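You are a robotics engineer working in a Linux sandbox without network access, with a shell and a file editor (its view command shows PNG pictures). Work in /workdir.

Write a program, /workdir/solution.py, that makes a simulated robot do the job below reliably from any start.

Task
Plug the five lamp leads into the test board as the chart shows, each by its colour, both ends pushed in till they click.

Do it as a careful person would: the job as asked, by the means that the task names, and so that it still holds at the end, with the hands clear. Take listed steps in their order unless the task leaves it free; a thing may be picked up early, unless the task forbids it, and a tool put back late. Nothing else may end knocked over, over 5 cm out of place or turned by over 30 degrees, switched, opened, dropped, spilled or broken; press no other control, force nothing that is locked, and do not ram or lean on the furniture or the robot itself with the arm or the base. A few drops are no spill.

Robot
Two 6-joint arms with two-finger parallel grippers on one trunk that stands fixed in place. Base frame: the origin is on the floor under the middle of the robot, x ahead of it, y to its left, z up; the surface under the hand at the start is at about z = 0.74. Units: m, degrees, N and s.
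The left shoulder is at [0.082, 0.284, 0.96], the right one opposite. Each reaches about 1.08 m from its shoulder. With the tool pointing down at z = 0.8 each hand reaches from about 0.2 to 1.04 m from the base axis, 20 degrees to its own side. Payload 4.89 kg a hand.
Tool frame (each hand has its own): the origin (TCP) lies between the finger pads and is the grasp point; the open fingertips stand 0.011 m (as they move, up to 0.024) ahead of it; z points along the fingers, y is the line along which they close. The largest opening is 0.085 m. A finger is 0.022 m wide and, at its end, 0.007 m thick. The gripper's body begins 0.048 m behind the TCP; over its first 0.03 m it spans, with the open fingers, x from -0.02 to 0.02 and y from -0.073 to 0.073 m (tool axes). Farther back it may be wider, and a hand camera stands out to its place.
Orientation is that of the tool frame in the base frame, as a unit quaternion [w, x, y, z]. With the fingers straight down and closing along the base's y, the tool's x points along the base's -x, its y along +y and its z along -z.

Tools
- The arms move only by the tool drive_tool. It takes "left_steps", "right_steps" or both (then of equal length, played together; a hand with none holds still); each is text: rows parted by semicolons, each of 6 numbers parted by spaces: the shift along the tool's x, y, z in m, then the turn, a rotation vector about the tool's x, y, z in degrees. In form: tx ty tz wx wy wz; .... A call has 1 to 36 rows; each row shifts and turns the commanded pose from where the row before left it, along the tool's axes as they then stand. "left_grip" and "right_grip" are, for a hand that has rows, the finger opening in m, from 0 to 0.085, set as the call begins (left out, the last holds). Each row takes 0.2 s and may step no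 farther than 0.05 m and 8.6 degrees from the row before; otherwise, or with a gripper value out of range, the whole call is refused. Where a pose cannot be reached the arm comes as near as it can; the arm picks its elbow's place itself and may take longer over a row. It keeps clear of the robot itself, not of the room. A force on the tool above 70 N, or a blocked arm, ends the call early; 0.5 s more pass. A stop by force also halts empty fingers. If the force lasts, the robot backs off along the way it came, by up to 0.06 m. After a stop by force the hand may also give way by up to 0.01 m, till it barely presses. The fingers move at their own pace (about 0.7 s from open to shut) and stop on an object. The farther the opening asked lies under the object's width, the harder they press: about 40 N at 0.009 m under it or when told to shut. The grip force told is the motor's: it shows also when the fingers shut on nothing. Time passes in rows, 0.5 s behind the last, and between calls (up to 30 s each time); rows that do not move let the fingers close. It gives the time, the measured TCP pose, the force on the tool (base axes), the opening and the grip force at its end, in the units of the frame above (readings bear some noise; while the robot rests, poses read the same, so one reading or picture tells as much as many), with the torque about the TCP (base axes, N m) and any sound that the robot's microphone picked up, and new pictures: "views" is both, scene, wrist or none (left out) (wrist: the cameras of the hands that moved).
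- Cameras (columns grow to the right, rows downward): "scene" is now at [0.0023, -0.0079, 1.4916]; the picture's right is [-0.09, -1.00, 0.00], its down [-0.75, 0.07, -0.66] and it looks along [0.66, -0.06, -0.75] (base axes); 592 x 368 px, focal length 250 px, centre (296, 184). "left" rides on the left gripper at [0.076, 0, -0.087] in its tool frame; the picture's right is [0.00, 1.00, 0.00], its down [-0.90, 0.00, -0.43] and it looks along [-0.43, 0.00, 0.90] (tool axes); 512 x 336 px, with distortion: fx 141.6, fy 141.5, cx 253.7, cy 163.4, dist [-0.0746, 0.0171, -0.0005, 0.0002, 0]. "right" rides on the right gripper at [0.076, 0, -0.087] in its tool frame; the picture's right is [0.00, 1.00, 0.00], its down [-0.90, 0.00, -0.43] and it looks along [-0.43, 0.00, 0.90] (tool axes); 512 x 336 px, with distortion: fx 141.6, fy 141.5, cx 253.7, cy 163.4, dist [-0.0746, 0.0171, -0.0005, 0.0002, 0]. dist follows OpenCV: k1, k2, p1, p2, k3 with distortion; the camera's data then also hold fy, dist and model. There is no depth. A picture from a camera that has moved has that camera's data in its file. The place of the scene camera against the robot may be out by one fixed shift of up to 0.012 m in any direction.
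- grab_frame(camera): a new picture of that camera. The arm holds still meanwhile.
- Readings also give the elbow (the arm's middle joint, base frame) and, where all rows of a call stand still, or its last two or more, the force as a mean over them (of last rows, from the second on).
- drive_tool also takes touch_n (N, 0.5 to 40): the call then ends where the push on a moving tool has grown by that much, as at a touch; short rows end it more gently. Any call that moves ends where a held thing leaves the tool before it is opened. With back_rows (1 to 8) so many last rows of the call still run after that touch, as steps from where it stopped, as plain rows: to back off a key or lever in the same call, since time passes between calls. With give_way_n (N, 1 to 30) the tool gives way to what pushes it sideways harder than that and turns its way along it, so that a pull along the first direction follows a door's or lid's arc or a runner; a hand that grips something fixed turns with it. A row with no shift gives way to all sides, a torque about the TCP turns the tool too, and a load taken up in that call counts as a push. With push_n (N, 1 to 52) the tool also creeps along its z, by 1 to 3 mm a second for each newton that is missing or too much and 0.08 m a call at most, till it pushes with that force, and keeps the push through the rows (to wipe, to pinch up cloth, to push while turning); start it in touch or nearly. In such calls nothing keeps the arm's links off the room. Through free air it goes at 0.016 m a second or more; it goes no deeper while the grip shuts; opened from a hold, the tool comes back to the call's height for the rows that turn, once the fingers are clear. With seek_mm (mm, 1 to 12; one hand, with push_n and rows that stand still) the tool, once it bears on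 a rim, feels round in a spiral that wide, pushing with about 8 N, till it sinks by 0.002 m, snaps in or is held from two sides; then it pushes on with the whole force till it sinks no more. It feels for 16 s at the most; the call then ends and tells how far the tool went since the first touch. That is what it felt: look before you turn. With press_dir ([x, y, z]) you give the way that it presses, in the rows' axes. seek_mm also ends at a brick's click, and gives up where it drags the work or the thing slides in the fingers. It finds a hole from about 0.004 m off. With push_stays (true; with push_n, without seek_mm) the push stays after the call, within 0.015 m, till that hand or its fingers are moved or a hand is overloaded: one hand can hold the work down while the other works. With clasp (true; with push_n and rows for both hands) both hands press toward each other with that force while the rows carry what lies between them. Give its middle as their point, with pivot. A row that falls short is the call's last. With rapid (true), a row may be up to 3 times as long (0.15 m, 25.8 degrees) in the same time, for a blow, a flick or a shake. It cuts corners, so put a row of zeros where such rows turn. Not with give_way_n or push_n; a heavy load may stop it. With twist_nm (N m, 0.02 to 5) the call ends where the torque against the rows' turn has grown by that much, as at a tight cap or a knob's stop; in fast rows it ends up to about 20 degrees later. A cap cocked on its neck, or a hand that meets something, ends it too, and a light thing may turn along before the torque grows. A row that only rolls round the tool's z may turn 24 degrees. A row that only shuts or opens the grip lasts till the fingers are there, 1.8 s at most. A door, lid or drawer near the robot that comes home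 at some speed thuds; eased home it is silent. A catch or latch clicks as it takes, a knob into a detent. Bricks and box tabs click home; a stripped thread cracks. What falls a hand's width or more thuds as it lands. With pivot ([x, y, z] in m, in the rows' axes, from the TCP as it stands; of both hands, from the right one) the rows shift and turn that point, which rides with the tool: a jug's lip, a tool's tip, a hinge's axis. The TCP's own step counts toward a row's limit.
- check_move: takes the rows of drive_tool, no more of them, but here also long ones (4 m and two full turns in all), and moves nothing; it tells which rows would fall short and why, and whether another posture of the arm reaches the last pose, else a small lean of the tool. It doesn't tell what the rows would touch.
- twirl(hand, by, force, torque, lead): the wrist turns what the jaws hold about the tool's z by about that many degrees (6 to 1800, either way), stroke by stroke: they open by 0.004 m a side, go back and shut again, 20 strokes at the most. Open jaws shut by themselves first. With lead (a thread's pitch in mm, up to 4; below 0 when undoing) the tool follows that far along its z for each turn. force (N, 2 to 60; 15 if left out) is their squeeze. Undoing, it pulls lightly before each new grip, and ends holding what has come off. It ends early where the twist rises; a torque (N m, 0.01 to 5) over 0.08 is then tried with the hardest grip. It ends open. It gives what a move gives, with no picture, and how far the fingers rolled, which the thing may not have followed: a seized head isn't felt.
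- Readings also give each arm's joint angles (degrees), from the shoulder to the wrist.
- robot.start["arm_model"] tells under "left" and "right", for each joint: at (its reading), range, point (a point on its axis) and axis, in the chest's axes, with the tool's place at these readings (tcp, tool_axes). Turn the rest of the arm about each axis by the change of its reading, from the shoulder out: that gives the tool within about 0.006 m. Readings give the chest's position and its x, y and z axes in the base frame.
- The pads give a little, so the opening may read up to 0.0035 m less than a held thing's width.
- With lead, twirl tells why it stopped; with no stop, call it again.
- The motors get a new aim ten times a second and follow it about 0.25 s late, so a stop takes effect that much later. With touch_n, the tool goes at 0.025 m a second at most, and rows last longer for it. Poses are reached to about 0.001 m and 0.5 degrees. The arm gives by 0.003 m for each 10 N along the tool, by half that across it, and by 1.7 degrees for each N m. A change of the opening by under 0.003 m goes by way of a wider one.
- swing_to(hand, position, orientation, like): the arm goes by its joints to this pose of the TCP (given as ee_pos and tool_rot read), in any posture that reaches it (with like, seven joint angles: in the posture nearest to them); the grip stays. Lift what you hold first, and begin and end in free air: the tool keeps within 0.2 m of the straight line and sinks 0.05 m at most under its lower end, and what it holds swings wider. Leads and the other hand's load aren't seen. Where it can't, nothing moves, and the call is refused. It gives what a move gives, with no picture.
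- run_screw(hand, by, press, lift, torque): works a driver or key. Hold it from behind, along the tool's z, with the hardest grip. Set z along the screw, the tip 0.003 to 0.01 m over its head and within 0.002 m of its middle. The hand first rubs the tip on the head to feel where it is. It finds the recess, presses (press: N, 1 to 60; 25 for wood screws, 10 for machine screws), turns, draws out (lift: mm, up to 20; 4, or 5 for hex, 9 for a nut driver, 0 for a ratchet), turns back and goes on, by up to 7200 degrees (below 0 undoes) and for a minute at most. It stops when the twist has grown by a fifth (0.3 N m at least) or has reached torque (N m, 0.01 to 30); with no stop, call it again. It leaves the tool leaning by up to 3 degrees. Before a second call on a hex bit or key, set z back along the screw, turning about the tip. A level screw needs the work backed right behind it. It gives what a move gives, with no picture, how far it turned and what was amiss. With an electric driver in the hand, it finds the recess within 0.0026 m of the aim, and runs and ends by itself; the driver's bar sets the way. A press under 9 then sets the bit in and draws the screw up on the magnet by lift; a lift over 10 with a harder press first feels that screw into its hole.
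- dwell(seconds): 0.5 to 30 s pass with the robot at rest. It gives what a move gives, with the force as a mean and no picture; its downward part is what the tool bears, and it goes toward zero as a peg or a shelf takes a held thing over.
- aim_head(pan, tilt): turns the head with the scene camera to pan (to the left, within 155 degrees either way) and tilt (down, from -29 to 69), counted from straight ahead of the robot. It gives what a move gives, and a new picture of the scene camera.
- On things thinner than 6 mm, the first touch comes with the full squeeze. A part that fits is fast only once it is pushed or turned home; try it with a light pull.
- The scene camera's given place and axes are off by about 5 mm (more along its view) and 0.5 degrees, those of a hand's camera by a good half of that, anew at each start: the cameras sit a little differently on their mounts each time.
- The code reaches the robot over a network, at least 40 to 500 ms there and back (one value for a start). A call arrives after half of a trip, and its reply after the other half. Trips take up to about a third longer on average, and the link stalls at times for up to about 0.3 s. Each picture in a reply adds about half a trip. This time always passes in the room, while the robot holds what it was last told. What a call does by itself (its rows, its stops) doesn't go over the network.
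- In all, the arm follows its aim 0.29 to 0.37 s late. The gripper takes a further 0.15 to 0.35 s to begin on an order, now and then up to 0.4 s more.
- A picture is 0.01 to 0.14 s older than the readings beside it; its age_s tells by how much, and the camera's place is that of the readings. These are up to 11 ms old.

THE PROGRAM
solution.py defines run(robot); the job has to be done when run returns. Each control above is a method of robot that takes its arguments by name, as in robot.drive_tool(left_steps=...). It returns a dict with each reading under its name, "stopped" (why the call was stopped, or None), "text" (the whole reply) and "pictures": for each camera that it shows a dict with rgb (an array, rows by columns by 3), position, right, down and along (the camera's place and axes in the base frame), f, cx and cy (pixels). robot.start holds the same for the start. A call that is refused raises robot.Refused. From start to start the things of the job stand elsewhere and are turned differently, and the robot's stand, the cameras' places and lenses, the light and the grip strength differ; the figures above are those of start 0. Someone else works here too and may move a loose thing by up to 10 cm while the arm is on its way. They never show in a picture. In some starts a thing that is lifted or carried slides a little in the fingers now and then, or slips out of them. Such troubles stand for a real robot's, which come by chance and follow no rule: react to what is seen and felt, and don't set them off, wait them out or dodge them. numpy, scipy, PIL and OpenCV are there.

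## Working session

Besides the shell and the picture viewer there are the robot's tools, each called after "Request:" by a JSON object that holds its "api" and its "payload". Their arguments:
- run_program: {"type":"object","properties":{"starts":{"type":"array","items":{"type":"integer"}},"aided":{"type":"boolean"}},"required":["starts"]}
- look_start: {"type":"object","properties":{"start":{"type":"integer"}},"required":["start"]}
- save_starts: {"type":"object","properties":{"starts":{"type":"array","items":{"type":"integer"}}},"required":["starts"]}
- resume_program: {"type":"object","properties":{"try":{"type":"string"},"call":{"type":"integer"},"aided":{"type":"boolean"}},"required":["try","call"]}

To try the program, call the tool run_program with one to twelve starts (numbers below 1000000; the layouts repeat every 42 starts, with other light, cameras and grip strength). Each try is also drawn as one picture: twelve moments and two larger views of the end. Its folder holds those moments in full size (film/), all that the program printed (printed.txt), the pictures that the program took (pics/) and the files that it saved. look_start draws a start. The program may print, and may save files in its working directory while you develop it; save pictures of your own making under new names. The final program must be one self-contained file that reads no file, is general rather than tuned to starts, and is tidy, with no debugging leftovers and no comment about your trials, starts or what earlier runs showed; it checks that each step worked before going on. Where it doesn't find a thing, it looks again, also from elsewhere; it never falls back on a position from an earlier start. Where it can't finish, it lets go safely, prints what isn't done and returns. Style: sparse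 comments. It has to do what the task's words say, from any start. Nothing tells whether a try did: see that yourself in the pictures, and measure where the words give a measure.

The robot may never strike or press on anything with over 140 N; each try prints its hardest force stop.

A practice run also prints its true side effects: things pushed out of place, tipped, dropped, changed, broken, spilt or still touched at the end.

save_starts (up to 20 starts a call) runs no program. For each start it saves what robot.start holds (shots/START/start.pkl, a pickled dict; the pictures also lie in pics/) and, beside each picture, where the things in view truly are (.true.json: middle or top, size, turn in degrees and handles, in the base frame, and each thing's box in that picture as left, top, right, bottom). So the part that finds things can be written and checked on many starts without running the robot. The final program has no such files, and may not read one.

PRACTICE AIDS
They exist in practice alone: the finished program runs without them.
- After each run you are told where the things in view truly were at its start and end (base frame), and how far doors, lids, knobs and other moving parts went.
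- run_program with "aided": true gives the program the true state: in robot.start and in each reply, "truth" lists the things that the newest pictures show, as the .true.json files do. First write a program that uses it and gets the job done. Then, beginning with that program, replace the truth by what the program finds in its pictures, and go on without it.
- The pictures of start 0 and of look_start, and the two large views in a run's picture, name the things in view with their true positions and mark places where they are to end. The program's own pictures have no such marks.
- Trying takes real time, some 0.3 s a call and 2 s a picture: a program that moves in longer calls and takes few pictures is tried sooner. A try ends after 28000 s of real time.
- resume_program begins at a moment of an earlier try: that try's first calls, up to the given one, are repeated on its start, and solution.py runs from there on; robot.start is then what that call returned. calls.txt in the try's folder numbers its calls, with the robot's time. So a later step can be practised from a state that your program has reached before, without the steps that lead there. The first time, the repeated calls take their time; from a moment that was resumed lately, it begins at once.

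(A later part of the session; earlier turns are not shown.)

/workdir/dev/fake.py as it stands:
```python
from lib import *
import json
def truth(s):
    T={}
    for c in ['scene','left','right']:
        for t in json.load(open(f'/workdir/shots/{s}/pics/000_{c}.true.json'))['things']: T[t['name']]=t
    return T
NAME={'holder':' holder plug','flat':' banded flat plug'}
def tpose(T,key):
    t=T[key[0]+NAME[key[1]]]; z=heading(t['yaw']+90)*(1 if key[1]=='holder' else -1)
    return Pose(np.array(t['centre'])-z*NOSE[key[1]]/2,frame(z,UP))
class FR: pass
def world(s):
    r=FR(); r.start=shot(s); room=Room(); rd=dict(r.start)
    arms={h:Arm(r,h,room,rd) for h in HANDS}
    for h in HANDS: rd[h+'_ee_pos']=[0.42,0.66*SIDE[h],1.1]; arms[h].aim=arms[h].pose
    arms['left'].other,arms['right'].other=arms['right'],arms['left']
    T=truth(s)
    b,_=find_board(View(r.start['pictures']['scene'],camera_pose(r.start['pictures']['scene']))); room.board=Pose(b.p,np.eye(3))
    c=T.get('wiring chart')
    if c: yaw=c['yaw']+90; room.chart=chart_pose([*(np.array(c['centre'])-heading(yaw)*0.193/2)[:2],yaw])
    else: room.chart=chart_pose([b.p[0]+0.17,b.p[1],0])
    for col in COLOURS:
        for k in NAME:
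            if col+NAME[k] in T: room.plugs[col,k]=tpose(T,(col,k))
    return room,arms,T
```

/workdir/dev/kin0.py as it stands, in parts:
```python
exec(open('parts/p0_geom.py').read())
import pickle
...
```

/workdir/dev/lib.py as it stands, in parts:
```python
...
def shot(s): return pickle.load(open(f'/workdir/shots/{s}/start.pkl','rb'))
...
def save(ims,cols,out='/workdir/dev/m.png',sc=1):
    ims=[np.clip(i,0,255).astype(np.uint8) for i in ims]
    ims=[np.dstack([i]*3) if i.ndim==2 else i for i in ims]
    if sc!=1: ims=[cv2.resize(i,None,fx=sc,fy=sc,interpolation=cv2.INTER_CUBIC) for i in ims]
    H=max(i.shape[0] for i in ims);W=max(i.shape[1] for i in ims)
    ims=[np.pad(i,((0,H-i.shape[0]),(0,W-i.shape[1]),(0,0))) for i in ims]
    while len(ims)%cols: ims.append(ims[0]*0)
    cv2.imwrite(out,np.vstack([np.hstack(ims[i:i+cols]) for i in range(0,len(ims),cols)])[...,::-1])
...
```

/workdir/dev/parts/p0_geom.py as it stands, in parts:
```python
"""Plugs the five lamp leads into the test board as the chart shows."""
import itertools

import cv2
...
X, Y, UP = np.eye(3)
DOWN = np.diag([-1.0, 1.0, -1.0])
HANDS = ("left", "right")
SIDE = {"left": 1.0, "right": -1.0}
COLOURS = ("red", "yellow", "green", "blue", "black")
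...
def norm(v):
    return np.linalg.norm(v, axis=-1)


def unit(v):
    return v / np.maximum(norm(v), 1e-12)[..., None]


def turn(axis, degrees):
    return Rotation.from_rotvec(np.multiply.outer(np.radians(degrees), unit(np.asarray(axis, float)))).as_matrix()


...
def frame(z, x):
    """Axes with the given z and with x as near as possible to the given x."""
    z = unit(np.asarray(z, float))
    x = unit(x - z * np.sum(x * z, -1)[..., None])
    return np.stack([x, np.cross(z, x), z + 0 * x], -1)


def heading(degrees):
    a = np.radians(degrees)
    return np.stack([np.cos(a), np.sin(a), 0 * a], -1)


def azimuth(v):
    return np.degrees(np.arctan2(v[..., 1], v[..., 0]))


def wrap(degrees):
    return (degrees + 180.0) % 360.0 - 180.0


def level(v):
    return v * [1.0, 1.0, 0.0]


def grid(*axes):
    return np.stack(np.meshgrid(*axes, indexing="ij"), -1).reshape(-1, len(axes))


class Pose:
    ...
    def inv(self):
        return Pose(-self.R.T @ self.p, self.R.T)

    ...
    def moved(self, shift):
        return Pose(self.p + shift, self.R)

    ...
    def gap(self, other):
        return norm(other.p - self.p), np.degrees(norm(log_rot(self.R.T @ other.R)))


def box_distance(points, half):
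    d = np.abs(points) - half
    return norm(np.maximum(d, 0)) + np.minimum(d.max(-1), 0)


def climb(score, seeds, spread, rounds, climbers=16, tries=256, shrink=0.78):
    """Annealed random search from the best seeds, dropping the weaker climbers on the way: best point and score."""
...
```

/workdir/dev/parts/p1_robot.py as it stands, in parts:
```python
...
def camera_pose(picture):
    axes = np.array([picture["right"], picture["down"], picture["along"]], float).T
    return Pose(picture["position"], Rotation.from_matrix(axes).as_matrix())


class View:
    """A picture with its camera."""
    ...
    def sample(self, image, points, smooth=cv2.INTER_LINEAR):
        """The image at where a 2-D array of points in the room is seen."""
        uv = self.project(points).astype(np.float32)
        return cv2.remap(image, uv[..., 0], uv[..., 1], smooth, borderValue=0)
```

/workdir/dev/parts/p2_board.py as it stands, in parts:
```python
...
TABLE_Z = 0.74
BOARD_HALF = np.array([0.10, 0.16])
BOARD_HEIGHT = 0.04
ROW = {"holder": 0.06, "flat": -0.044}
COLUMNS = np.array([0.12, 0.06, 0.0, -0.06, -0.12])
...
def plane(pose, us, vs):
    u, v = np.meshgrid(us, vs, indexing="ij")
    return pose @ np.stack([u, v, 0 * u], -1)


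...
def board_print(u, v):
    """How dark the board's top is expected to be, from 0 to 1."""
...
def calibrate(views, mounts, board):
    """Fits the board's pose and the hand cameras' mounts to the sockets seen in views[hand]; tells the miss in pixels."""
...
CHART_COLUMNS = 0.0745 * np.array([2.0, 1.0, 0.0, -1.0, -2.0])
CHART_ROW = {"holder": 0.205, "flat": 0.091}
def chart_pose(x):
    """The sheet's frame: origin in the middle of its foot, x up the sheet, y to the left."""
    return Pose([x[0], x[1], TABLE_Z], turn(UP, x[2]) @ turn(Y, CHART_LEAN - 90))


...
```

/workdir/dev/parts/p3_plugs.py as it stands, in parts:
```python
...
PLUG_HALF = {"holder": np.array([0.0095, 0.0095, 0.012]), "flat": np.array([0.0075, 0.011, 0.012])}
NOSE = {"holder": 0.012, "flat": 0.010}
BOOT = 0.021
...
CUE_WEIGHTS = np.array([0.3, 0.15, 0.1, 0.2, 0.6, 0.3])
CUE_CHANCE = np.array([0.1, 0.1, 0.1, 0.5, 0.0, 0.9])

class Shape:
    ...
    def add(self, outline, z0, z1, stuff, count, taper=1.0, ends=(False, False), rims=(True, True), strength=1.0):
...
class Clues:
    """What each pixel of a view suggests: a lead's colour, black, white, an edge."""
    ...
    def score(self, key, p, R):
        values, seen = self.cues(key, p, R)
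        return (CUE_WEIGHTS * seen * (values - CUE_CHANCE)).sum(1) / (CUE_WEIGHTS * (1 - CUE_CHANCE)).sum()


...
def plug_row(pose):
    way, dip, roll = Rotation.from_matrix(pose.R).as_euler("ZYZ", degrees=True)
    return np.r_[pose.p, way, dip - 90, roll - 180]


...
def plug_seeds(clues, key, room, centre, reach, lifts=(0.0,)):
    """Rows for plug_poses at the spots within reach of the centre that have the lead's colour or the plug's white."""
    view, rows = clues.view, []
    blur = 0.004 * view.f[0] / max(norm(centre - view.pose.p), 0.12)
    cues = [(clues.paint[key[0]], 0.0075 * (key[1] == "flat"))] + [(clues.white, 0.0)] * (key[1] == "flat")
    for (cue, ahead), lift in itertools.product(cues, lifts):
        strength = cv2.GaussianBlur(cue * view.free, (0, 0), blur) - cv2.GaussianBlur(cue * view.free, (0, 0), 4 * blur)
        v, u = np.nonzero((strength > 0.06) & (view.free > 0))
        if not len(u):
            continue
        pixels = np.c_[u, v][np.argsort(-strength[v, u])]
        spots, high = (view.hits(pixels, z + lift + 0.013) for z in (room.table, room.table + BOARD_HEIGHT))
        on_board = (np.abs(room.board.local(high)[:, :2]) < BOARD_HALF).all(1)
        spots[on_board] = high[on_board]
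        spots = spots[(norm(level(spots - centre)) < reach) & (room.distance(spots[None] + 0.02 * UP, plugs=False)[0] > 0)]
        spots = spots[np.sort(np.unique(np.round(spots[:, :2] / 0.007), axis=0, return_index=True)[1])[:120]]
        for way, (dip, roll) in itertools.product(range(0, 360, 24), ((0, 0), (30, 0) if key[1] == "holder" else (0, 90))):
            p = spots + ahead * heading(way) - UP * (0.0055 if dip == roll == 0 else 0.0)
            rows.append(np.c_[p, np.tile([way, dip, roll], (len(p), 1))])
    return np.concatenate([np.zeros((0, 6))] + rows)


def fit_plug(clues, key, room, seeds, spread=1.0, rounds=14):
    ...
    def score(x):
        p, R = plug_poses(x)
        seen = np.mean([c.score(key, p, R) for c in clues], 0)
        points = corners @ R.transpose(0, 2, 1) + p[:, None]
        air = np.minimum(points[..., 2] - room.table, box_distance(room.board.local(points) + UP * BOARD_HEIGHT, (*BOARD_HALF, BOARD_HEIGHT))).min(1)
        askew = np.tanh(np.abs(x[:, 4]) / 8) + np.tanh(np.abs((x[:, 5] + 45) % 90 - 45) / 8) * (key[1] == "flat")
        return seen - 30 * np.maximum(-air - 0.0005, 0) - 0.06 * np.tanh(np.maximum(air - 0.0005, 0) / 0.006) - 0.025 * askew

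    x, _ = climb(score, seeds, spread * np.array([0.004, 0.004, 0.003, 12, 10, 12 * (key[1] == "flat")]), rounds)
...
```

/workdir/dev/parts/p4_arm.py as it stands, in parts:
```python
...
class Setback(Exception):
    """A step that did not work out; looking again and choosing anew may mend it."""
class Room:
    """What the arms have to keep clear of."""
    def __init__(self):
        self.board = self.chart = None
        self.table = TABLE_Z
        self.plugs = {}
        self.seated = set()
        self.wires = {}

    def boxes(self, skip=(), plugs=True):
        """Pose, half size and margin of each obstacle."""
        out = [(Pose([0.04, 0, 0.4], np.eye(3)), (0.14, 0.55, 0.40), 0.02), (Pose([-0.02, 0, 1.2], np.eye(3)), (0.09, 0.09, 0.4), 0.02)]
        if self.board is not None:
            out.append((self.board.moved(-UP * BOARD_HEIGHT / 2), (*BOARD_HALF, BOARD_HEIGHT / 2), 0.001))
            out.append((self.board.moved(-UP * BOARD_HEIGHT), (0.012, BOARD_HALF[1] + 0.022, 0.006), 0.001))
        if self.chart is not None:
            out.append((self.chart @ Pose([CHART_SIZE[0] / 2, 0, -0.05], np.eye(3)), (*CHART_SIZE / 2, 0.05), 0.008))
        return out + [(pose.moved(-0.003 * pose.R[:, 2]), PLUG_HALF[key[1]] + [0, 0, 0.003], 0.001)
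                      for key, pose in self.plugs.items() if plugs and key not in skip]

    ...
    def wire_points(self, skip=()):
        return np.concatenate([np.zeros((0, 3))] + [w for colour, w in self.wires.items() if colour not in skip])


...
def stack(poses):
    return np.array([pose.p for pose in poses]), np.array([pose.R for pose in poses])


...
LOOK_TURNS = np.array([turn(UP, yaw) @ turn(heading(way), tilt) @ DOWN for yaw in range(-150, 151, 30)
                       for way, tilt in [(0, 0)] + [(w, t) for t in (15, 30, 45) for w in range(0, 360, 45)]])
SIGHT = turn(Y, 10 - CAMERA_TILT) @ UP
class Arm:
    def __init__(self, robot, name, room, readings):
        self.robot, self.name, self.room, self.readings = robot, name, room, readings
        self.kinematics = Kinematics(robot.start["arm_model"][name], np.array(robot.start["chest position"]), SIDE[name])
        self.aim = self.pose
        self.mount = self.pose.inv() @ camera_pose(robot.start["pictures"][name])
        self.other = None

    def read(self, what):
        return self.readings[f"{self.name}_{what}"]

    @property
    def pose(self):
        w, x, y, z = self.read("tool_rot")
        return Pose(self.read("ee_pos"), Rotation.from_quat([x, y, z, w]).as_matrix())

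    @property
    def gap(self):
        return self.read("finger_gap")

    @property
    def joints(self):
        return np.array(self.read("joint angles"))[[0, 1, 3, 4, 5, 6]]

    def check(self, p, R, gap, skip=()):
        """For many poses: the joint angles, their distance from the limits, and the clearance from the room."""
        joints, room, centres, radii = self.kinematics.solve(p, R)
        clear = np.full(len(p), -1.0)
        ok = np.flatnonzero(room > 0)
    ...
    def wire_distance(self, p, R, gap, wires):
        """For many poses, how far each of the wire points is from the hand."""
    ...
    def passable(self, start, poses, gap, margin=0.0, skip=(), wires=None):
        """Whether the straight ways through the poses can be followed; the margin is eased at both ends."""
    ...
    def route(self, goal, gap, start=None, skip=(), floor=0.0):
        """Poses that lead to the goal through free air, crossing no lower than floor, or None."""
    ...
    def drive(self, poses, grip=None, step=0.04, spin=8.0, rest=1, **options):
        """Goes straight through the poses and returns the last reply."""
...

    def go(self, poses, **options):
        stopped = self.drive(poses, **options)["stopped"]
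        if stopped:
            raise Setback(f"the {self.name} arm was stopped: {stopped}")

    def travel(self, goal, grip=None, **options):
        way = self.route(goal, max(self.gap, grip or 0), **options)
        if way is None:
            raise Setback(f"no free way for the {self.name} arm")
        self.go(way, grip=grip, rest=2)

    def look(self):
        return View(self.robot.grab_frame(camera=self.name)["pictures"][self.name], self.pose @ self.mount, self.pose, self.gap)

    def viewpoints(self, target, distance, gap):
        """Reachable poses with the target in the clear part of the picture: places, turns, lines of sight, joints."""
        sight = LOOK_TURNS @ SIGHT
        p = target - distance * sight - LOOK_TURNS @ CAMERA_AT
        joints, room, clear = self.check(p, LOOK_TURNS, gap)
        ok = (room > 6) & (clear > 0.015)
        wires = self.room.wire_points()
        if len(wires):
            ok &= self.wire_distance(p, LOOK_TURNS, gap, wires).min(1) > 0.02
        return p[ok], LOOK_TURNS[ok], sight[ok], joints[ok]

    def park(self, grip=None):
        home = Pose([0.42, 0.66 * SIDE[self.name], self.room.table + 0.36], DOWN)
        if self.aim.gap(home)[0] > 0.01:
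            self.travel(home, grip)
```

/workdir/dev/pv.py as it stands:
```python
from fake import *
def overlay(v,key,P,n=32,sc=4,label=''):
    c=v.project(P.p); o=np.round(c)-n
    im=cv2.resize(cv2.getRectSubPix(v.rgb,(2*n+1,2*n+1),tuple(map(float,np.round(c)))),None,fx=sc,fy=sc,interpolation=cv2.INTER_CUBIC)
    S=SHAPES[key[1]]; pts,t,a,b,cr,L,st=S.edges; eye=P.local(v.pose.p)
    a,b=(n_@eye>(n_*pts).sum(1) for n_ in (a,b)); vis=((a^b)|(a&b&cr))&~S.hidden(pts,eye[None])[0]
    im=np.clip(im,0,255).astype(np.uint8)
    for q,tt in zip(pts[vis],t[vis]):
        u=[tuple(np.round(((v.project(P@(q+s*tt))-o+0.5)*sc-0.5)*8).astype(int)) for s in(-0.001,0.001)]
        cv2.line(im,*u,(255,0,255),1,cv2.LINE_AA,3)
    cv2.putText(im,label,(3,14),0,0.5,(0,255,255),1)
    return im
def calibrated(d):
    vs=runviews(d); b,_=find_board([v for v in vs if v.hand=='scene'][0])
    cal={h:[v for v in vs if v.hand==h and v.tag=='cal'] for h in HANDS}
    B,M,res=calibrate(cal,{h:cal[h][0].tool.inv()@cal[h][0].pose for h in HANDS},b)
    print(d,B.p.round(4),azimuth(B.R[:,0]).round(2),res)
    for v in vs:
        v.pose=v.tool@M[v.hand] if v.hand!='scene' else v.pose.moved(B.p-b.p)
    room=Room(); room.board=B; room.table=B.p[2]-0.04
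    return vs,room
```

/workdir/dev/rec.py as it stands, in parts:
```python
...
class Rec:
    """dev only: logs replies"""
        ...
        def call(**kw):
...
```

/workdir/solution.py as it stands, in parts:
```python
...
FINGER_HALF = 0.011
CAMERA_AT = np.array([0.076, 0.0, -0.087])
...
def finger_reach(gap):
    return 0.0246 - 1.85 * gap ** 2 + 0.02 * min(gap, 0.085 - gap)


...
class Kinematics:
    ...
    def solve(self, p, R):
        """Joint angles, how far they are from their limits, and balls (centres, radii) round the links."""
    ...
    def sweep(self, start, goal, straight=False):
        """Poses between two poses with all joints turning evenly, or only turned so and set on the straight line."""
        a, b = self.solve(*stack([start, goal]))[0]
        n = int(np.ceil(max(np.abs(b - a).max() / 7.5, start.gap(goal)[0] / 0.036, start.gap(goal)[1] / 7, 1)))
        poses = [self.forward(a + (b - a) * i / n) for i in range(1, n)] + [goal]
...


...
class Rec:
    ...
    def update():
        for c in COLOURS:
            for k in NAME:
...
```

View /workdir/dev/m.png

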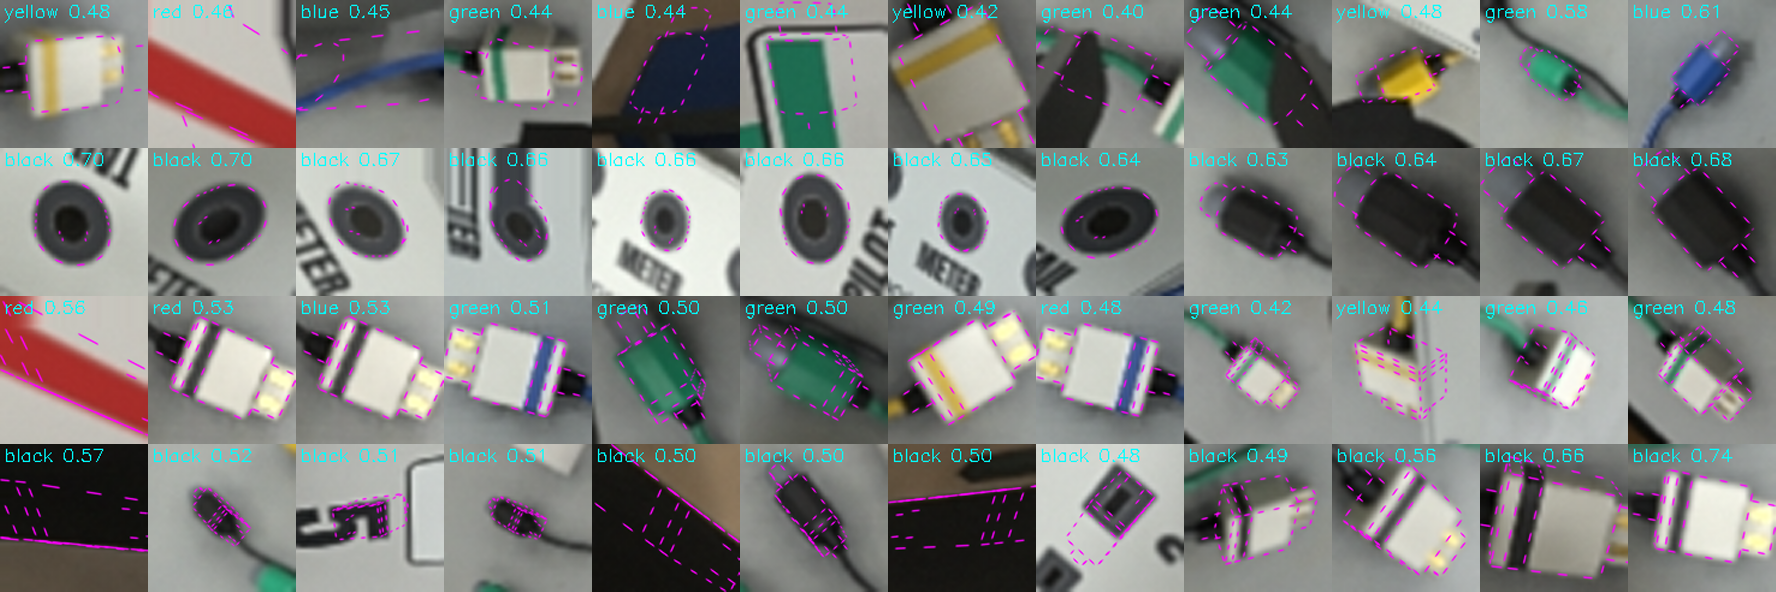

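```bash
cd /workdir/dev; cat > t15.py <<'E'
from pv import *
ims=[]
for d in ('008_start0','008_start12','012_start20'):
    vs,room=calibrated(d); v=vs[0]; us=np.arange(0.7,-0.4,-0.004); ws=np.arange(0.9,-0.9,-0.004)
    im=v.sample(v.rgb,plane(room.board.moved(-0.04*UP),us,ws)).copy()
    for u in np.arange(-0.3,0.61,0.1): im[int(round((0.7-u)/0.004)),::3]=(255,0,255) if abs(u)>0.01 else (0,255,0)
    for w in np.arange(-0.8,0.81,0.1): im[::3,int(round((0.9-w)/0.004))]=(255,0,255) if abs(w)>0.01 else (0,255,0)
    ims.append(im)
for s in (7,14,39):
    room,arms,T=world(s); pic=shot(s)['pictures']['scene']; v=View(pic,camera_pose(pic))
    im=v.sample(v.rgb,plane(room.board.moved(-0.04*UP),us,ws)).copy()
    for u in np.arange(-0.3,0.61,0.1): im[int(round((0.7-u)/0.004)),::3]=(255,0,255) if abs(u)>0.01 else (0,255,0)
    for w in np.arange(-0.8,0.81,0.1): im[::3,int(round((0.9-w)/0.004))]=(255,0,255) if abs(w)>0.01 else (0,255,0)
    ims.append(im)
save(ims,3,sc=1.4)
E
python t15.py
```

```text
008_start0 [ 0.63   -0.0302  0.7799] 0.01 0.06502490246536752
008_start12 [0.78   0.0198 0.78  ] -0.02 0.07278705949723019
012_start20 [0.6799 0.0197 0.78  ] 0.01 0.0547697255420303
```

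View /workdir/dev/m.png

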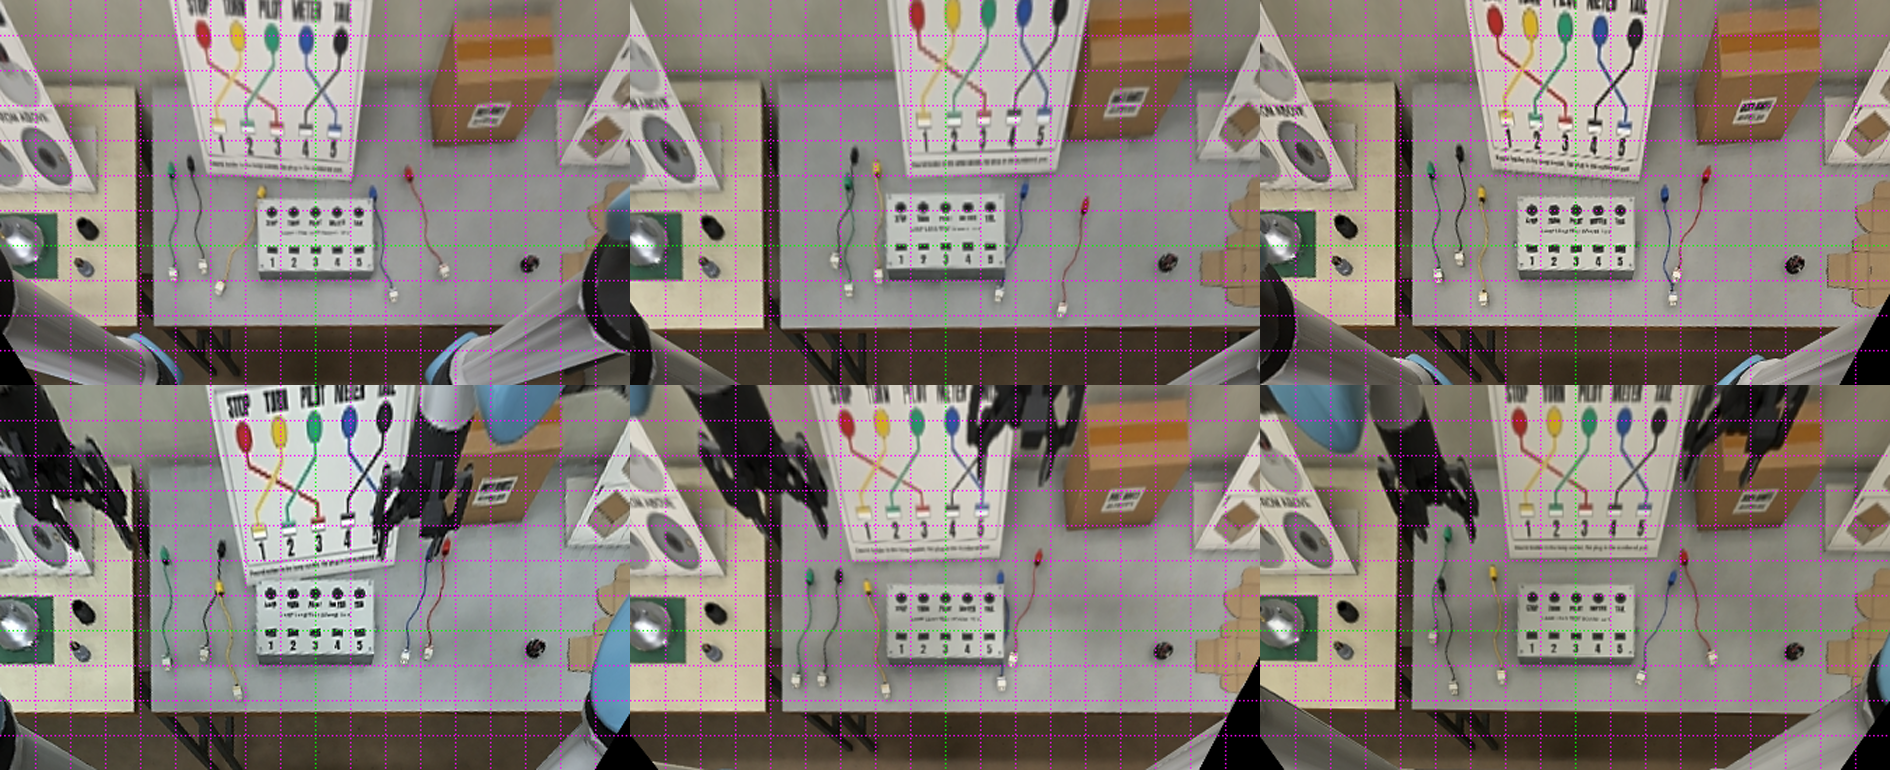

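```bash
cd /workdir/dev; python - <<'E'
s=open('parts/p3_plugs.py').read()
s=s.replace("""        return (CUE_WEIGHTS * seen * (values - CUE_CHANCE)).sum(1) / (CUE_WEIGHTS * (1 - CUE_CHANCE)).sum()
""","""        lacking = np.maximum(CUE_NEEDED[key[1]] - values, 0)
        return (seen * (CUE_WEIGHTS * (values - CUE_CHANCE) / 1.225 - 0.5 * lacking)).sum(1)
""")
s=s.replace("CUE_CHANCE = np","CUE_NEEDED = {\"holder\": np.array([0.7, 0, 0, 0.4, 0, 0]), \"flat\": np.array([0.4, 0, 0, 0.5, 0, 0])}\nCUE_CHANCE = np")
s=s.replace("""        spots = spots[(norm(level(spots - centre)) < reach) & (room.distance(spots[None] + 0.02 * UP, plugs=False)[0] > 0)]
""","""        printed = (key[0] == "black" or cue is clues.white) * on_board * (board_print(*room.board.local(high).T[:2]) > 0)
        spots = spots[(norm(level(spots - centre)) < reach) & ~printed & (room.distance(spots[None] + 0.02 * UP, plugs=False)[0] > -0.01)]
""")
s=s.replace("- 0.025 * askew\n","- 0.025 * askew - 3 * np.maximum(air, 0) * (len(clues) == 1)\n")
s+='''

def stray_cables(clues, key, pose, room):
    """Points of other leads' cables that lie on the table round a plug."""
    steps = np.arange(-0.04, 0.0401, 0.002)
    points = plane(Pose([*pose.p[:2], room.table + 0.003], np.eye(3)), steps, steps)
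    found = np.zeros(points.shape[:2], bool)
    for colour in set(COLOURS) - {key[0]}:
        found |= np.min([c.view.sample(c.paint[colour] * c.view.free, points) for c in clues], 0) > (0.8 if colour == "black" else 0.5)
    own = box_distance(pose.local(points) * [0.3, 1, 1], (*PLUG_HALF[key[1]][:2], 0.024)) < 0.001
    return points[found & ~own]
'''
open('parts/p3_plugs.py','w').write(s)

s=open('parts/p2_board.py').read()
s=s.rstrip()+'''


def read_chart(view, chart):
    """For each colour, the column of its round socket and of its flat port; None if the picture leaves doubt."""
    clues, columns = Clues(view), {}
    for kind, half in (("holder", 0.008), ("flat", 0.0025)):
        fit = np.zeros((5, 5))
        for j, column in enumerate(CHART_COLUMNS):
            points = plane(chart, CHART_ROW[kind] + np.arange(-0.012, 0.0121, 0.001), column + np.arange(-0.009, 0.0091, 0.003))
            for i, colour in enumerate(COLOURS):
                rows = view.sample(clues.paint[colour] * view.free, points).mean(1)
                fit[i, j] = ndi.uniform_filter1d(rows, int(2 * half / 0.001), mode="constant").max()
        fit[COLOURS.index("black")] *= 1 - np.delete(fit, COLOURS.index("black"), 0).max(0)
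        chosen = linear_sum_assignment(-fit)
        if fit[chosen].min() < 0.3:
            return None
        columns.update({(colour, kind): j for colour, j in zip(COLOURS, chosen[1])})
    return columns


class Ground:
    """Where the table is bare, from a picture with the arms out of the way."""

    STEP = 0.005

    def __init__(self, view, board):
        self.origin = board @ Pose([-0.4, -0.8, -BOARD_HEIGHT], np.eye(3))
        us, vs = np.arange(0, 0.8, self.STEP), np.arange(0, 1.6, self.STEP)
        points = plane(self.origin, us, vs)
        rgb, (u, v, _) = view.sample(view.rgb, points) + 1, board.local(points).transpose(2, 0, 1)
        grey = rgb.mean(2)
        tint = cv2.GaussianBlur(rgb / grey[..., None], (0, 0), 0.8)
        sample = (np.abs(u + BOARD_HALF[0] + 0.05) < 0.025) & (np.abs(v) < BOARD_HALF[1])
        like = (norm(tint - np.median(tint[sample], 0)) < 0.09) & (np.abs(np.log(grey / np.median(grey[sample]))) < 0.5)
        labels = ndi.label(ndi.binary_opening(ndi.binary_closing(like, iterations=3), iterations=3))[0]
        table = ndi.binary_fill_holes((labels == np.bincount(labels[sample]).argmax()) | (np.abs(u) < 0.15) & (np.abs(v) < 0.2))
        bare = like & (np.abs(np.log(grey / ndi.median_filter(grey, 13))) < 0.15)
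        edge = np.clip(1 - ndi.distance_transform_edt(table) * self.STEP / 0.06, 0, 1)
        self.map = ndi.gaussian_filter(1.0 - bare, 0.018 / self.STEP) + 3 * edge

    def clutter(self, points):
        """0 on open table, about 0.2 among cables, over 1 near the table's edge."""
        return ndi.map_coordinates(self.map, np.moveaxis(self.origin.local(points)[..., :2], -1, 0) / self.STEP, order=1, cval=4.0)


'''
open('parts/p2_board.py','w').write(s)

s=open('parts/p4_arm.py').read()
s=s.replace("self.board = self.chart = None","self.board = self.chart = self.ground = None")
s=s.replace("""        if self.chart is not None:
""","""            out.append((self.board @ Pose([0.58, 0, 0], np.eye(3)), (0.3, 1.0, 0.12), 0.0))
            out.append((self.board @ Pose([0.73, 0, 0], np.eye(3)), (0.3, 1.0, 1.0), 0.0))
        if self.chart is not None:
""")
s=s.replace("""    def travel(self""","""    def approach(self, goal, offset, **options):
        \"\"\"Goes to the goal by way of a nearby stop, where the arm's miss is measured and then allowed for.\"\"\"
        self.go([goal.moved(offset)], step=0.015, rest=2, **options)
        miss = self.aim.p - self.pose.p
        self.go([goal.moved(miss * (norm(miss) > 0.0012))], step=0.006, rest=2, **options)

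    def travel(self""")
old=s[s.index("    def viewpoints("):s.index("    def park(")]
new='''    def viewpoints(self, target, distance):
        """Reachable poses with the target in the clear part of the picture: places, turns, lines of sight, joints."""
        sight = LOOK_TURNS @ SIGHT
        p = target - distance * sight - LOOK_TURNS @ CAMERA_AT
        joints, room, clear = self.check(p, LOOK_TURNS, 0.085)
        ok = (room > 6) & (clear > 0.015)
        ok &= self.room.distance(target - np.linspace(0.015, distance, 16)[:, None] * sight[:, None], plugs=False).min(1) > 0.002
        wires = self.room.wire_points()
        if len(wires):
            ok[ok] = self.wire_distance(p[ok], LOOK_TURNS[ok], 0.085, wires).min(1) > 0.02
        return p[ok], LOOK_TURNS[ok], sight[ok], joints[ok]

    def look_at(self, target, distance, wanted, apart=()):
        """A picture of the target along about the wanted line, and from another side than the views in apart; or None."""
        for more in (0.0, 0.04, 0.09):
            p, R, sight, joints = self.viewpoints(target, distance + more)
            angle = lambda line: np.degrees(np.arccos(np.clip(sight @ unit(line), -1, 1)))
            cost = angle(wanted) + 0.12 * np.abs(joints - self.joints).max(1) + 0.05 * np.abs(joints[:, 5])
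            for view in apart:
                cost += 4 * np.maximum(38 - angle(target - view.pose.p), 0)
            for i in np.argsort(cost)[:4]:
                way = self.route(Pose(p[i], R[i]), 0.085) if cost[i] < 75 + 500 * more else None
                if way:
                    self.go(way, grip=0.085, rest=2)
                    return self.look()
        return None

'''
s=s.replace(old,new)
s=s.replace("""        if self.aim.gap(home)[0] > 0.01:
            self.travel(home, grip)""","""        if self.aim.gap(home)[0] > 0.01:
            self.travel(home, grip)""")
open('parts/p4_arm.py','w').write(s)
E
cat > parts/p5_plan.py <<'E'
# ---------------------------------------------------------------- choosing grasps and ways

CABLE = 0.25
TRAIL = 0.215
SLANTS = (30, 35, 40, 45, 50, 55)
STEEP_SLANTS = (45, 60, 75, 90, 105)


def partner(key):
    return key[0], "flat" if key[1] == "holder" else "holder"


def cable_curve(a, b, floor):
    """Points along the cable between two plugs, were it to lie undisturbed."""
    t = np.linspace(0, 1, 26)[:, None]
    ends = [pose @ [0, 0, -BOOT] for pose in (a, b)]
    for pull in np.arange(0.02, 0.2, 0.005):
        c, d = (end - pull * pose.R[:, 2] for end, pose in zip(ends, (a, b)))
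        points = (1 - t) ** 3 * ends[0] + 3 * t * (1 - t) * ((1 - t) * c + t * d) + t ** 3 * ends[1]
        if norm(np.diff(points, axis=0)).sum() > CABLE:
            break
    points[:, 2] = np.maximum(points[:, 2], floor + 0.002)
    return points


def lying(p, way, floor, dip=0.0):
    """A plug just over the table at p, with its nose toward the given azimuth and dipped."""
    z = floor + 0.0125 + 0.016 * np.sin(np.radians(dip))
    return Pose([*p[:2], z], turn(UP, way) @ turn(Y, dip) @ frame(X, UP))


class Grasp:
    """A hold on a plug's sides, with the hand slanted back over the cable; poses are the tool's in the plug's frame."""

    def __init__(self, kind, roll, slant, camera, slop, high, play):
        across = roll // 90 % 2 if kind == "flat" else 0
        self.roll, self.slant, self.camera = roll, slant, camera
        self.width = 2 * PLUG_HALF[kind][1 - across]
        self.opening = self.width + 2 * play
        s, c = np.sin(np.radians(slant)), np.cos(np.radians(slant))
        tip = np.array([FINGER_HALF * abs(c) - PLUG_HALF[kind][across] + 0.0012 + high, 0, 0.0095 - FINGER_HALF * s])
        z = np.array([-s, 0, c])
        tool = Pose(tip - finger_reach(self.width) * z, frame(z, camera * np.array([c, 0, s])))
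        self.held = Pose(np.zeros(3), turn(UP, roll)) @ tool
        self.taken = Pose(np.zeros(3), turn(UP, slop)) @ self.held
        self.cost = 0.3 * abs(slop) + 2000 * high + 1000 * (0.008 - play) + 4 * across + 3 * (camera < 0)

    def upright(self, p, z, way):
        """The hand pointing down over p, with the plug's nose toward the given azimuth."""
        return Pose([*p[:2], z], frame(-UP, self.camera * heading(way)))


def grasps(kind, slants):
    rolls, slops = ((0, 90, 180, 270), (0, -12, 12, -25, 25)) if kind == "flat" else ((0, 15, -15, *range(30, 331, 30)), (0,))
    fits = ((0.0, 0.008), (0.003, 0.008), (0.0, 0.004), (0.003, 0.004))
    return [Grasp(kind, *choice, *fit) for choice in itertools.product(rolls, slants, (1, -1), slops) for fit in fits]


GRASPS = {(kind, slants): grasps(kind, slants) for kind in PLUG_HALF for slants in (SLANTS, STEEP_SLANTS)}


def brushing(arm, p, R, gap, wires):
    """For each pose, about how many centimetres of cable the hand would push aside."""
    if not len(wires):
        return np.zeros(len(p))
    return np.clip((0.015 - arm.wire_distance(p, R, gap, wires)) / 0.02, 0, 1.5).sum(1)


def picks(arm, key, slants, strays):
    """The grasps by which the arm can take the plug where it is: (cost, grasp, joint angles)."""
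    room, out = arm.room, []
    plug, own = room.plugs[key], room.wires.get(key[0], np.zeros((0, 3)))
    wires = np.r_[room.wire_points([key[0]]), own[norm(own - plug.p) > 0.05]]
    wires = wires[wires[:, 2] > room.table + 0.012]
    usable = [g for g in GRASPS[key[1], slants] if plug.R[2] @ g.taken.R[:, 2] < -0.45]
    for opening in {g.opening for g in usable}:
        group = [g for g in usable if g.opening == opening]
        p, R = stack([plug @ g.taken for g in group])
        joints, space, clear = arm.check(p, R, opening, [key])
        ok = np.flatnonzero((space > 3) & (clear > -0.0003))
        if not len(ok):
            continue
        p, R = p[ok], R[ok]
        _, space_above, clear_above = arm.check(p + 0.045 * UP, R, opening, [key])
        jaws = box_distance((strays - p[:, None]) @ R - [0, 0, 0.005], (FINGER_HALF, opening / 2 + 0.008, 0.019))
        cost = 1.5 * brushing(arm, p, R, opening, wires) + 3 * np.sqrt((jaws < 0.0015).sum(1)) + 30 / space[ok] + 15 * np.abs(R[:, 2, 1])
        out += [(c + group[i].cost, group[i], joints[i]) for c, i, free in zip(cost, ok, (space_above > 3) & (clear_above > 0)) if free]
    return sorted(out, key=lambda pick: pick[0])


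def carry_way(arm, key, grasp, start, end, trail):
    """Stretches that take the held plug from start to over end, or None.

    With the other end plugged in, they keep within the cable's length of it. Otherwise they lift the whole lead,
    set the other end down toward the azimuth trail and draw the cable out from there.
    """
    room, other = arm.room, arm.room.plugs[partner(key)].p
    wires, low = room.wire_points([key[0]]), room.table
    way = azimuth(start.p - other)

    def crest(a, b):
        line = np.linspace(a, b, 30)
        near = norm(level(wires[:, None] - line)).min(1) < 0.05
        over_board = box_distance(room.board.local(line)[:, :2], BOARD_HALF).min() < 0.04
        return wires[near, 2].max(initial=low + over_board * BOARD_HEIGHT)

    if partner(key) in room.seated:
        swing = wrap(azimuth(end.p - other) - way)
        z = np.clip(crest(other, end.p) + 0.085, low + 0.17, low + 0.24)
        stops = [grasp.upright(other + r * heading(way + s * swing), z, way + s * swing) for s, r in ((0, 0.12), (0.5, 0.09), (1, 0.105))]
    else:
        dip = np.cos(np.radians(grasp.slant))
        aside, drop = 0.05 + 0.03 * dip, 0.295 - 0.04 * dip
        standing = (end @ grasp.held.inv()).R[2, 2] < -0.95
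        landing = end.p + ((TRAIL + 0.035 if standing else 0.31) - aside) * heading(trail)
        z = crest(other, landing + aside * heading(trail)) + drop + 0.02
        stops = [grasp.upright(other + 0.12 * heading(way), low + drop, way), grasp.upright(other + aside * heading(way), z, way),
                 grasp.upright(landing, z, trail + 180), grasp.upright(landing, low + drop - 0.04, trail + 180),
                 grasp.upright(end.p + 0.03 * heading(trail), max(end.p[2], crest(end.p, landing) - 0.03) + 0.06, trail + 180)]
    stops = [start.moved(0.045 * UP), *stops, end.moved(0.04 * UP)]
    if arm.kinematics.solve(*stack(stops))[1].min() < 2:
        return None
    legs = [arm.kinematics.sweep(a, b, straight=True) for a, b in zip(stops, stops[1:])]
    return legs if arm.passable(stops[0], sum(legs, []), grasp.width, 0.008, [key, partner(key)]) else None


def trails(room, key, socket):
    """Ways for the loose end to trail from a socket onto open table: (cost, azimuth)."""
    ways = np.arange(-180.0, 180.0, 10.0)
    spread = socket + TRAIL * heading(ways[:, None] + [-20, -10, 0, 10, 20])
    spread[..., 2] = room.table + 0.05
    cramped = np.clip(1 - room.distance(spread + UP, plugs=False) * 0, 0, 0)
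    local = room.board.local(spread)[..., :2]
    cramped = np.clip(1 - box_distance(local, BOARD_HALF) / 0.06, 0, 2) + np.clip((local[..., 0] - 0.04) / 0.05, 0, 3)
    cost = (25 * room.ground.clutter(spread) + 15 * cramped) @ np.array([0.1, 0.25, 0.3, 0.25, 0.1])
    wires = room.wire_points([key[0]])
    wires = wires[wires[:, 2] > room.board.p[2]]
    if len(wires):
        lines = socket + np.linspace(0.02, 0.2, 10)[:, None] * heading(ways)[:, None]
        cost += 20 * np.clip(1 - norm(level(lines[:, :, None] - wires)).min((1, 2)) / 0.035, 0, 1)
    return list(zip(cost, ways))


def seatings(arm, key, grasp, socket):
    """The ways in which the arm can seat the plug held so: (cost, the plug's pose, joint angles)."""
    room = arm.room
    seats = [Pose(socket, room.board.R @ turn(UP, yaw) @ DOWN) for yaw in range(0, 360, 15 if key[1] == "holder" else 180)]
    p, R = stack([seat @ grasp.held for seat in seats])
    joints, space, clear = arm.check(p, R, grasp.width + 0.012, [key])
    _, space_back, clear_back = arm.check(p - 0.05 * R[..., 2], R, grasp.width + 0.012, [key])
    space = np.minimum(space, space_back)
    cost = 2 * brushing(arm, p, R, grasp.width, room.wire_points([key[0]])) + 30 / np.maximum(space, 1) + 0.4 * abs(grasp.slant - 35)
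    if partner(key) in room.seated:
        other, lean = room.plugs[partner(key)].p, azimuth(-R[..., 2])
        span = azimuth(socket - other)
        twist = wrap(lean - span) - wrap(span - azimuth(room.plugs[key].p - other))
        cost += 0.03 * np.abs(twist) + 0.4 * np.maximum(np.abs(wrap(lean - span)) - 105, 0)
    return [(cost[i], seats[i], joints[i]) for i in np.flatnonzero((space > 3) & (clear > 0) & (clear_back > 0))]


def resting_places(room, key):
    """Places on open table from which the plug will be easy to take: (cost, p, the nose's azimuth)."""
    plug = room.plugs[key]
    if partner(key) in room.seated:
        other = room.plugs[partner(key)].p
        return [(cost + 0.03 * abs(wrap(way - azimuth(plug.p - other))), other + TRAIL * heading(way), way) for cost, way in trails(room, key, other)]
    out = []
    for u, v, yaw in grid((-0.14, -0.1, -0.06), np.arange(-0.48, 0.49, 0.04), (-20, 0, 20)):
        line = room.board @ ([u, v, 0] + np.linspace(0, 0.3, 7)[:, None] * heading(yaw))
        beside = box_distance(room.board.local(line)[:, :2], BOARD_HALF).min()
        if beside > 0.07:
            way = azimuth(line[-1] - line[0])
            p, way = (line[0], way + 180) if key[1] == "flat" else (line[-1], way)
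            out.append((25 * room.ground.clutter(line) @ [0.35, 0.15, 0.1, 0.1, 0.1, 0.1, 0.1] + 8 * norm(level(p - plug.p)) + 0.1 / beside, p, way))
    return out


class Plan:
    def __init__(self, arm, key, grasp, end, trail, legs, seat=None):
        self.arm, self.key, self.grasp, self.end, self.trail, self.legs, self.seat = arm, key, grasp, end, trail, legs, seat


def first_workable(key, options, start=None):
    """The cheapest of the options (cost, arm, grasp, end, trail, seat) for which there is a way."""
    for _, arm, grasp, end, trail, seat in sorted(options, key=lambda option: option[0])[:60]:
        legs = carry_way(arm, key, grasp, start or arm.room.plugs[key] @ grasp.taken, end, trail)
        if legs:
            return Plan(arm, key, grasp, end, trail, legs, seat)
    return None


def plan_seating(arms, key, socket, strays, toll):
    room, options = arms[0].room, []
    ways = [(0.0, None)] if partner(key) in room.seated else sorted(trails(room, key, socket))[:4]
    for arm in arms:
        known = {}
        for cost, grasp, joints in picks(arm, key, SLANTS, strays):
            like = grasp.roll, grasp.slant, grasp.camera
            if like not in known and len(known) < 24:
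                known[like] = seatings(arm, key, grasp, socket)
                options += [(cost + more + extra + toll(arm, grasp) + 0.02 * np.abs(joints - after).max(), arm, grasp, seat @ grasp.held, way, seat)
                            for more, seat, after in sorted(known[like], key=lambda s: s[0])[:4] for extra, way in ways]
    return first_workable(key, options)


def layings(arm, key, grasp, cost):
    """Options for laying the plug held so down on open table."""
    room, options = arm.room, []
    held = Pose(np.zeros(3), turn(UP, -grasp.roll)) @ grasp.held
    places = [(more + 0.05 * dip, lying(p, way, room.table, dip) @ held, way + 180)
              for more, p, way in sorted(resting_places(room, key), key=lambda place: place[0])[:8] for dip in (0, 25, 50) if dip <= max(90 - grasp.slant, 0)]
    _, space, clear = arm.check(*stack([end for _, end, _ in places]), grasp.opening, [key, partner(key)])
    return [(cost + more, arm, grasp, end, trail, None) for (more, end, trail), s, c in zip(places, space, clear) if s > 3 and c > 0]


def plan_moving(arms, key, strays, toll):
    options = []
    for arm in arms:
        ranked = sorted(((cost + 0.1 * abs(grasp.slant - 75) + toll(arm, grasp), grasp) for cost, grasp, _ in picks(arm, key, STEEP_SLANTS, strays)),
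                        key=lambda pick: pick[0])
        for cost, grasp in list({(g.slant, g.camera): (c, g) for c, g in ranked[::-1]}.values()):
            options += sorted(layings(arm, key, grasp, cost), key=lambda option: option[0])[:5]
    return first_workable(key, options)


E
sed -i '/cramped = np.clip(1 - room.distance(spread + UP/d; /spread\[..., 2\] = room.table + 0.05/d' parts/p5_plan.py
cat > parts/p6_job.py <<'E'
# ---------------------------------------------------------------- the job

KEYS = list(itertools.product(COLOURS, ("flat", "holder")))
SURVEY_SPOTS = [(-0.09, 0.3), (0.16, 0.3), (0.16, -0.3), (-0.09, -0.3)]
SEARCH_SPOTS = SURVEY_SPOTS + [(0.0, 0.1), (0.0, -0.1), (-0.17, 0.08), (-0.17, -0.08), (0.125, 0.08), (0.125, -0.08),
                               (-0.1, 0.48), (0.15, 0.46), (-0.1, -0.5), (0.15, -0.5)]
LIKELY, SURE = 0.3, 0.42
STILL = "0 0 0 0 0 0; 0 0 0 0 0 0"


class Job:
    def __init__(self, robot):
        self.robot, self.room, self.readings = robot, Room(), dict(robot.start)
        self.arms = [Arm(robot, name, self.room, self.readings) for name in HANDS]
        self.arms[0].other, self.arms[1].other = self.arms[::-1]
        self.scene_shift = np.zeros(3)
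        self.columns = {}
        self.holding = None
        self.failures = collections.Counter()

    # -------- seeing

    def scene(self):
        for arm in self.arms:
            arm.park(0.085)
        picture = self.robot.grab_frame(camera="scene")["pictures"]["scene"]
        return View(picture, camera_pose(picture).moved(self.scene_shift))

    def look_at(self, target, distance, wanted, apart=()):
        """A picture by the arm that is at work or, failing that, by the other."""
        side = self.room.board.local(target)[1]
        for arm in sorted(self.arms, key=lambda arm: -SIDE[arm.name] * side - 0.12 * (not arm.parked)):
            if len(arm.viewpoints(target, distance + 0.04)[0]):
                arm.other.park()
                view = arm.look_at(target, distance, wanted, apart)
                if view:
                    return view
        return None

    def find_board(self):
        room = self.room
        for pan, tilt in ((None, None), (0, 45), (20, 50), (-20, 50), (0, 60)):
            if pan is not None:
                self.robot.aim_head(pan=pan, tilt=tilt)
            view = self.scene()
            rough, match = find_board(view)
            if match > 0.35:
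                break
        else:
            raise Setback("the test board was not found")
        room.board = rough
        self.find_chart(view)
        views = {name: [] for name in HANDS}
        for distance in (0.18, 0.22):
            for arm in self.arms:
                for yaw, slope in ((0, 0.0), (60, 0.6), (180, 0.6), (300, 0.6)):
                    p, R, sight, joints = arm.viewpoints(room.board.p, distance)
                    unlike = np.min([norm(R[..., 1] - view.tool.R[:, 1]) for view in views[arm.name]] + [np.full(len(p), 0.9)], 0)
                    if len(p):
                        i = np.argmax(sight @ unit(slope * heading(yaw) - UP) + 0.15 * unlike - 0.0005 * np.abs(joints - arm.joints).max(1))
                        arm.travel(Pose(p[i], R[i]), 0.085)
                        views[arm.name].append(arm.look())
                arm.park()
            board, mounts, miss = calibrate(views, {arm.name: arm.mount for arm in self.arms}, rough)
            if miss < 0.3:
                break
        else:
            raise Setback("the board's sockets could not be measured")
        room.board, room.table, self.scene_shift = board, board.p[2] - BOARD_HEIGHT, board.p - rough.p
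        for arm in self.arms:
            arm.mount = mounts[arm.name]

    def find_chart(self, view):
        """Finds the chart near where it last stood, or else anywhere behind the board."""
        room = self.room
        if room.chart is not None:
            place, match = find_chart([view], np.r_[room.chart.p[:2], azimuth(room.chart.R[:, 0])][None])
        if room.chart is None or match < 0.5:
            places = grid(np.arange(0.1, 0.33, 0.014), np.arange(-0.25, 0.251, 0.011), np.arange(-25, 26, 5))
            place, match = find_chart([view], places + np.r_[room.board.p[:2], azimuth(room.board.R[:, 0])])
        if match > 0.4:
            room.chart = chart_pose(place)
        elif room.chart is None:
            raise Setback("the chart was not found")

    def survey(self):
        view = self.scene()
        self.find_chart(view)
        self.room.ground = Ground(view, self.room.board)
        return view

    def read_chart(self):
        chart = self.room.chart
        for distance, aside in ((0.27, 0.0), (0.32, 0.4), (0.32, -0.4)):
            view = self.look_at(chart @ [0.15, 0, 0.005], distance, aside * chart.R[:, 1] - chart.R[:, 2])
            if view:
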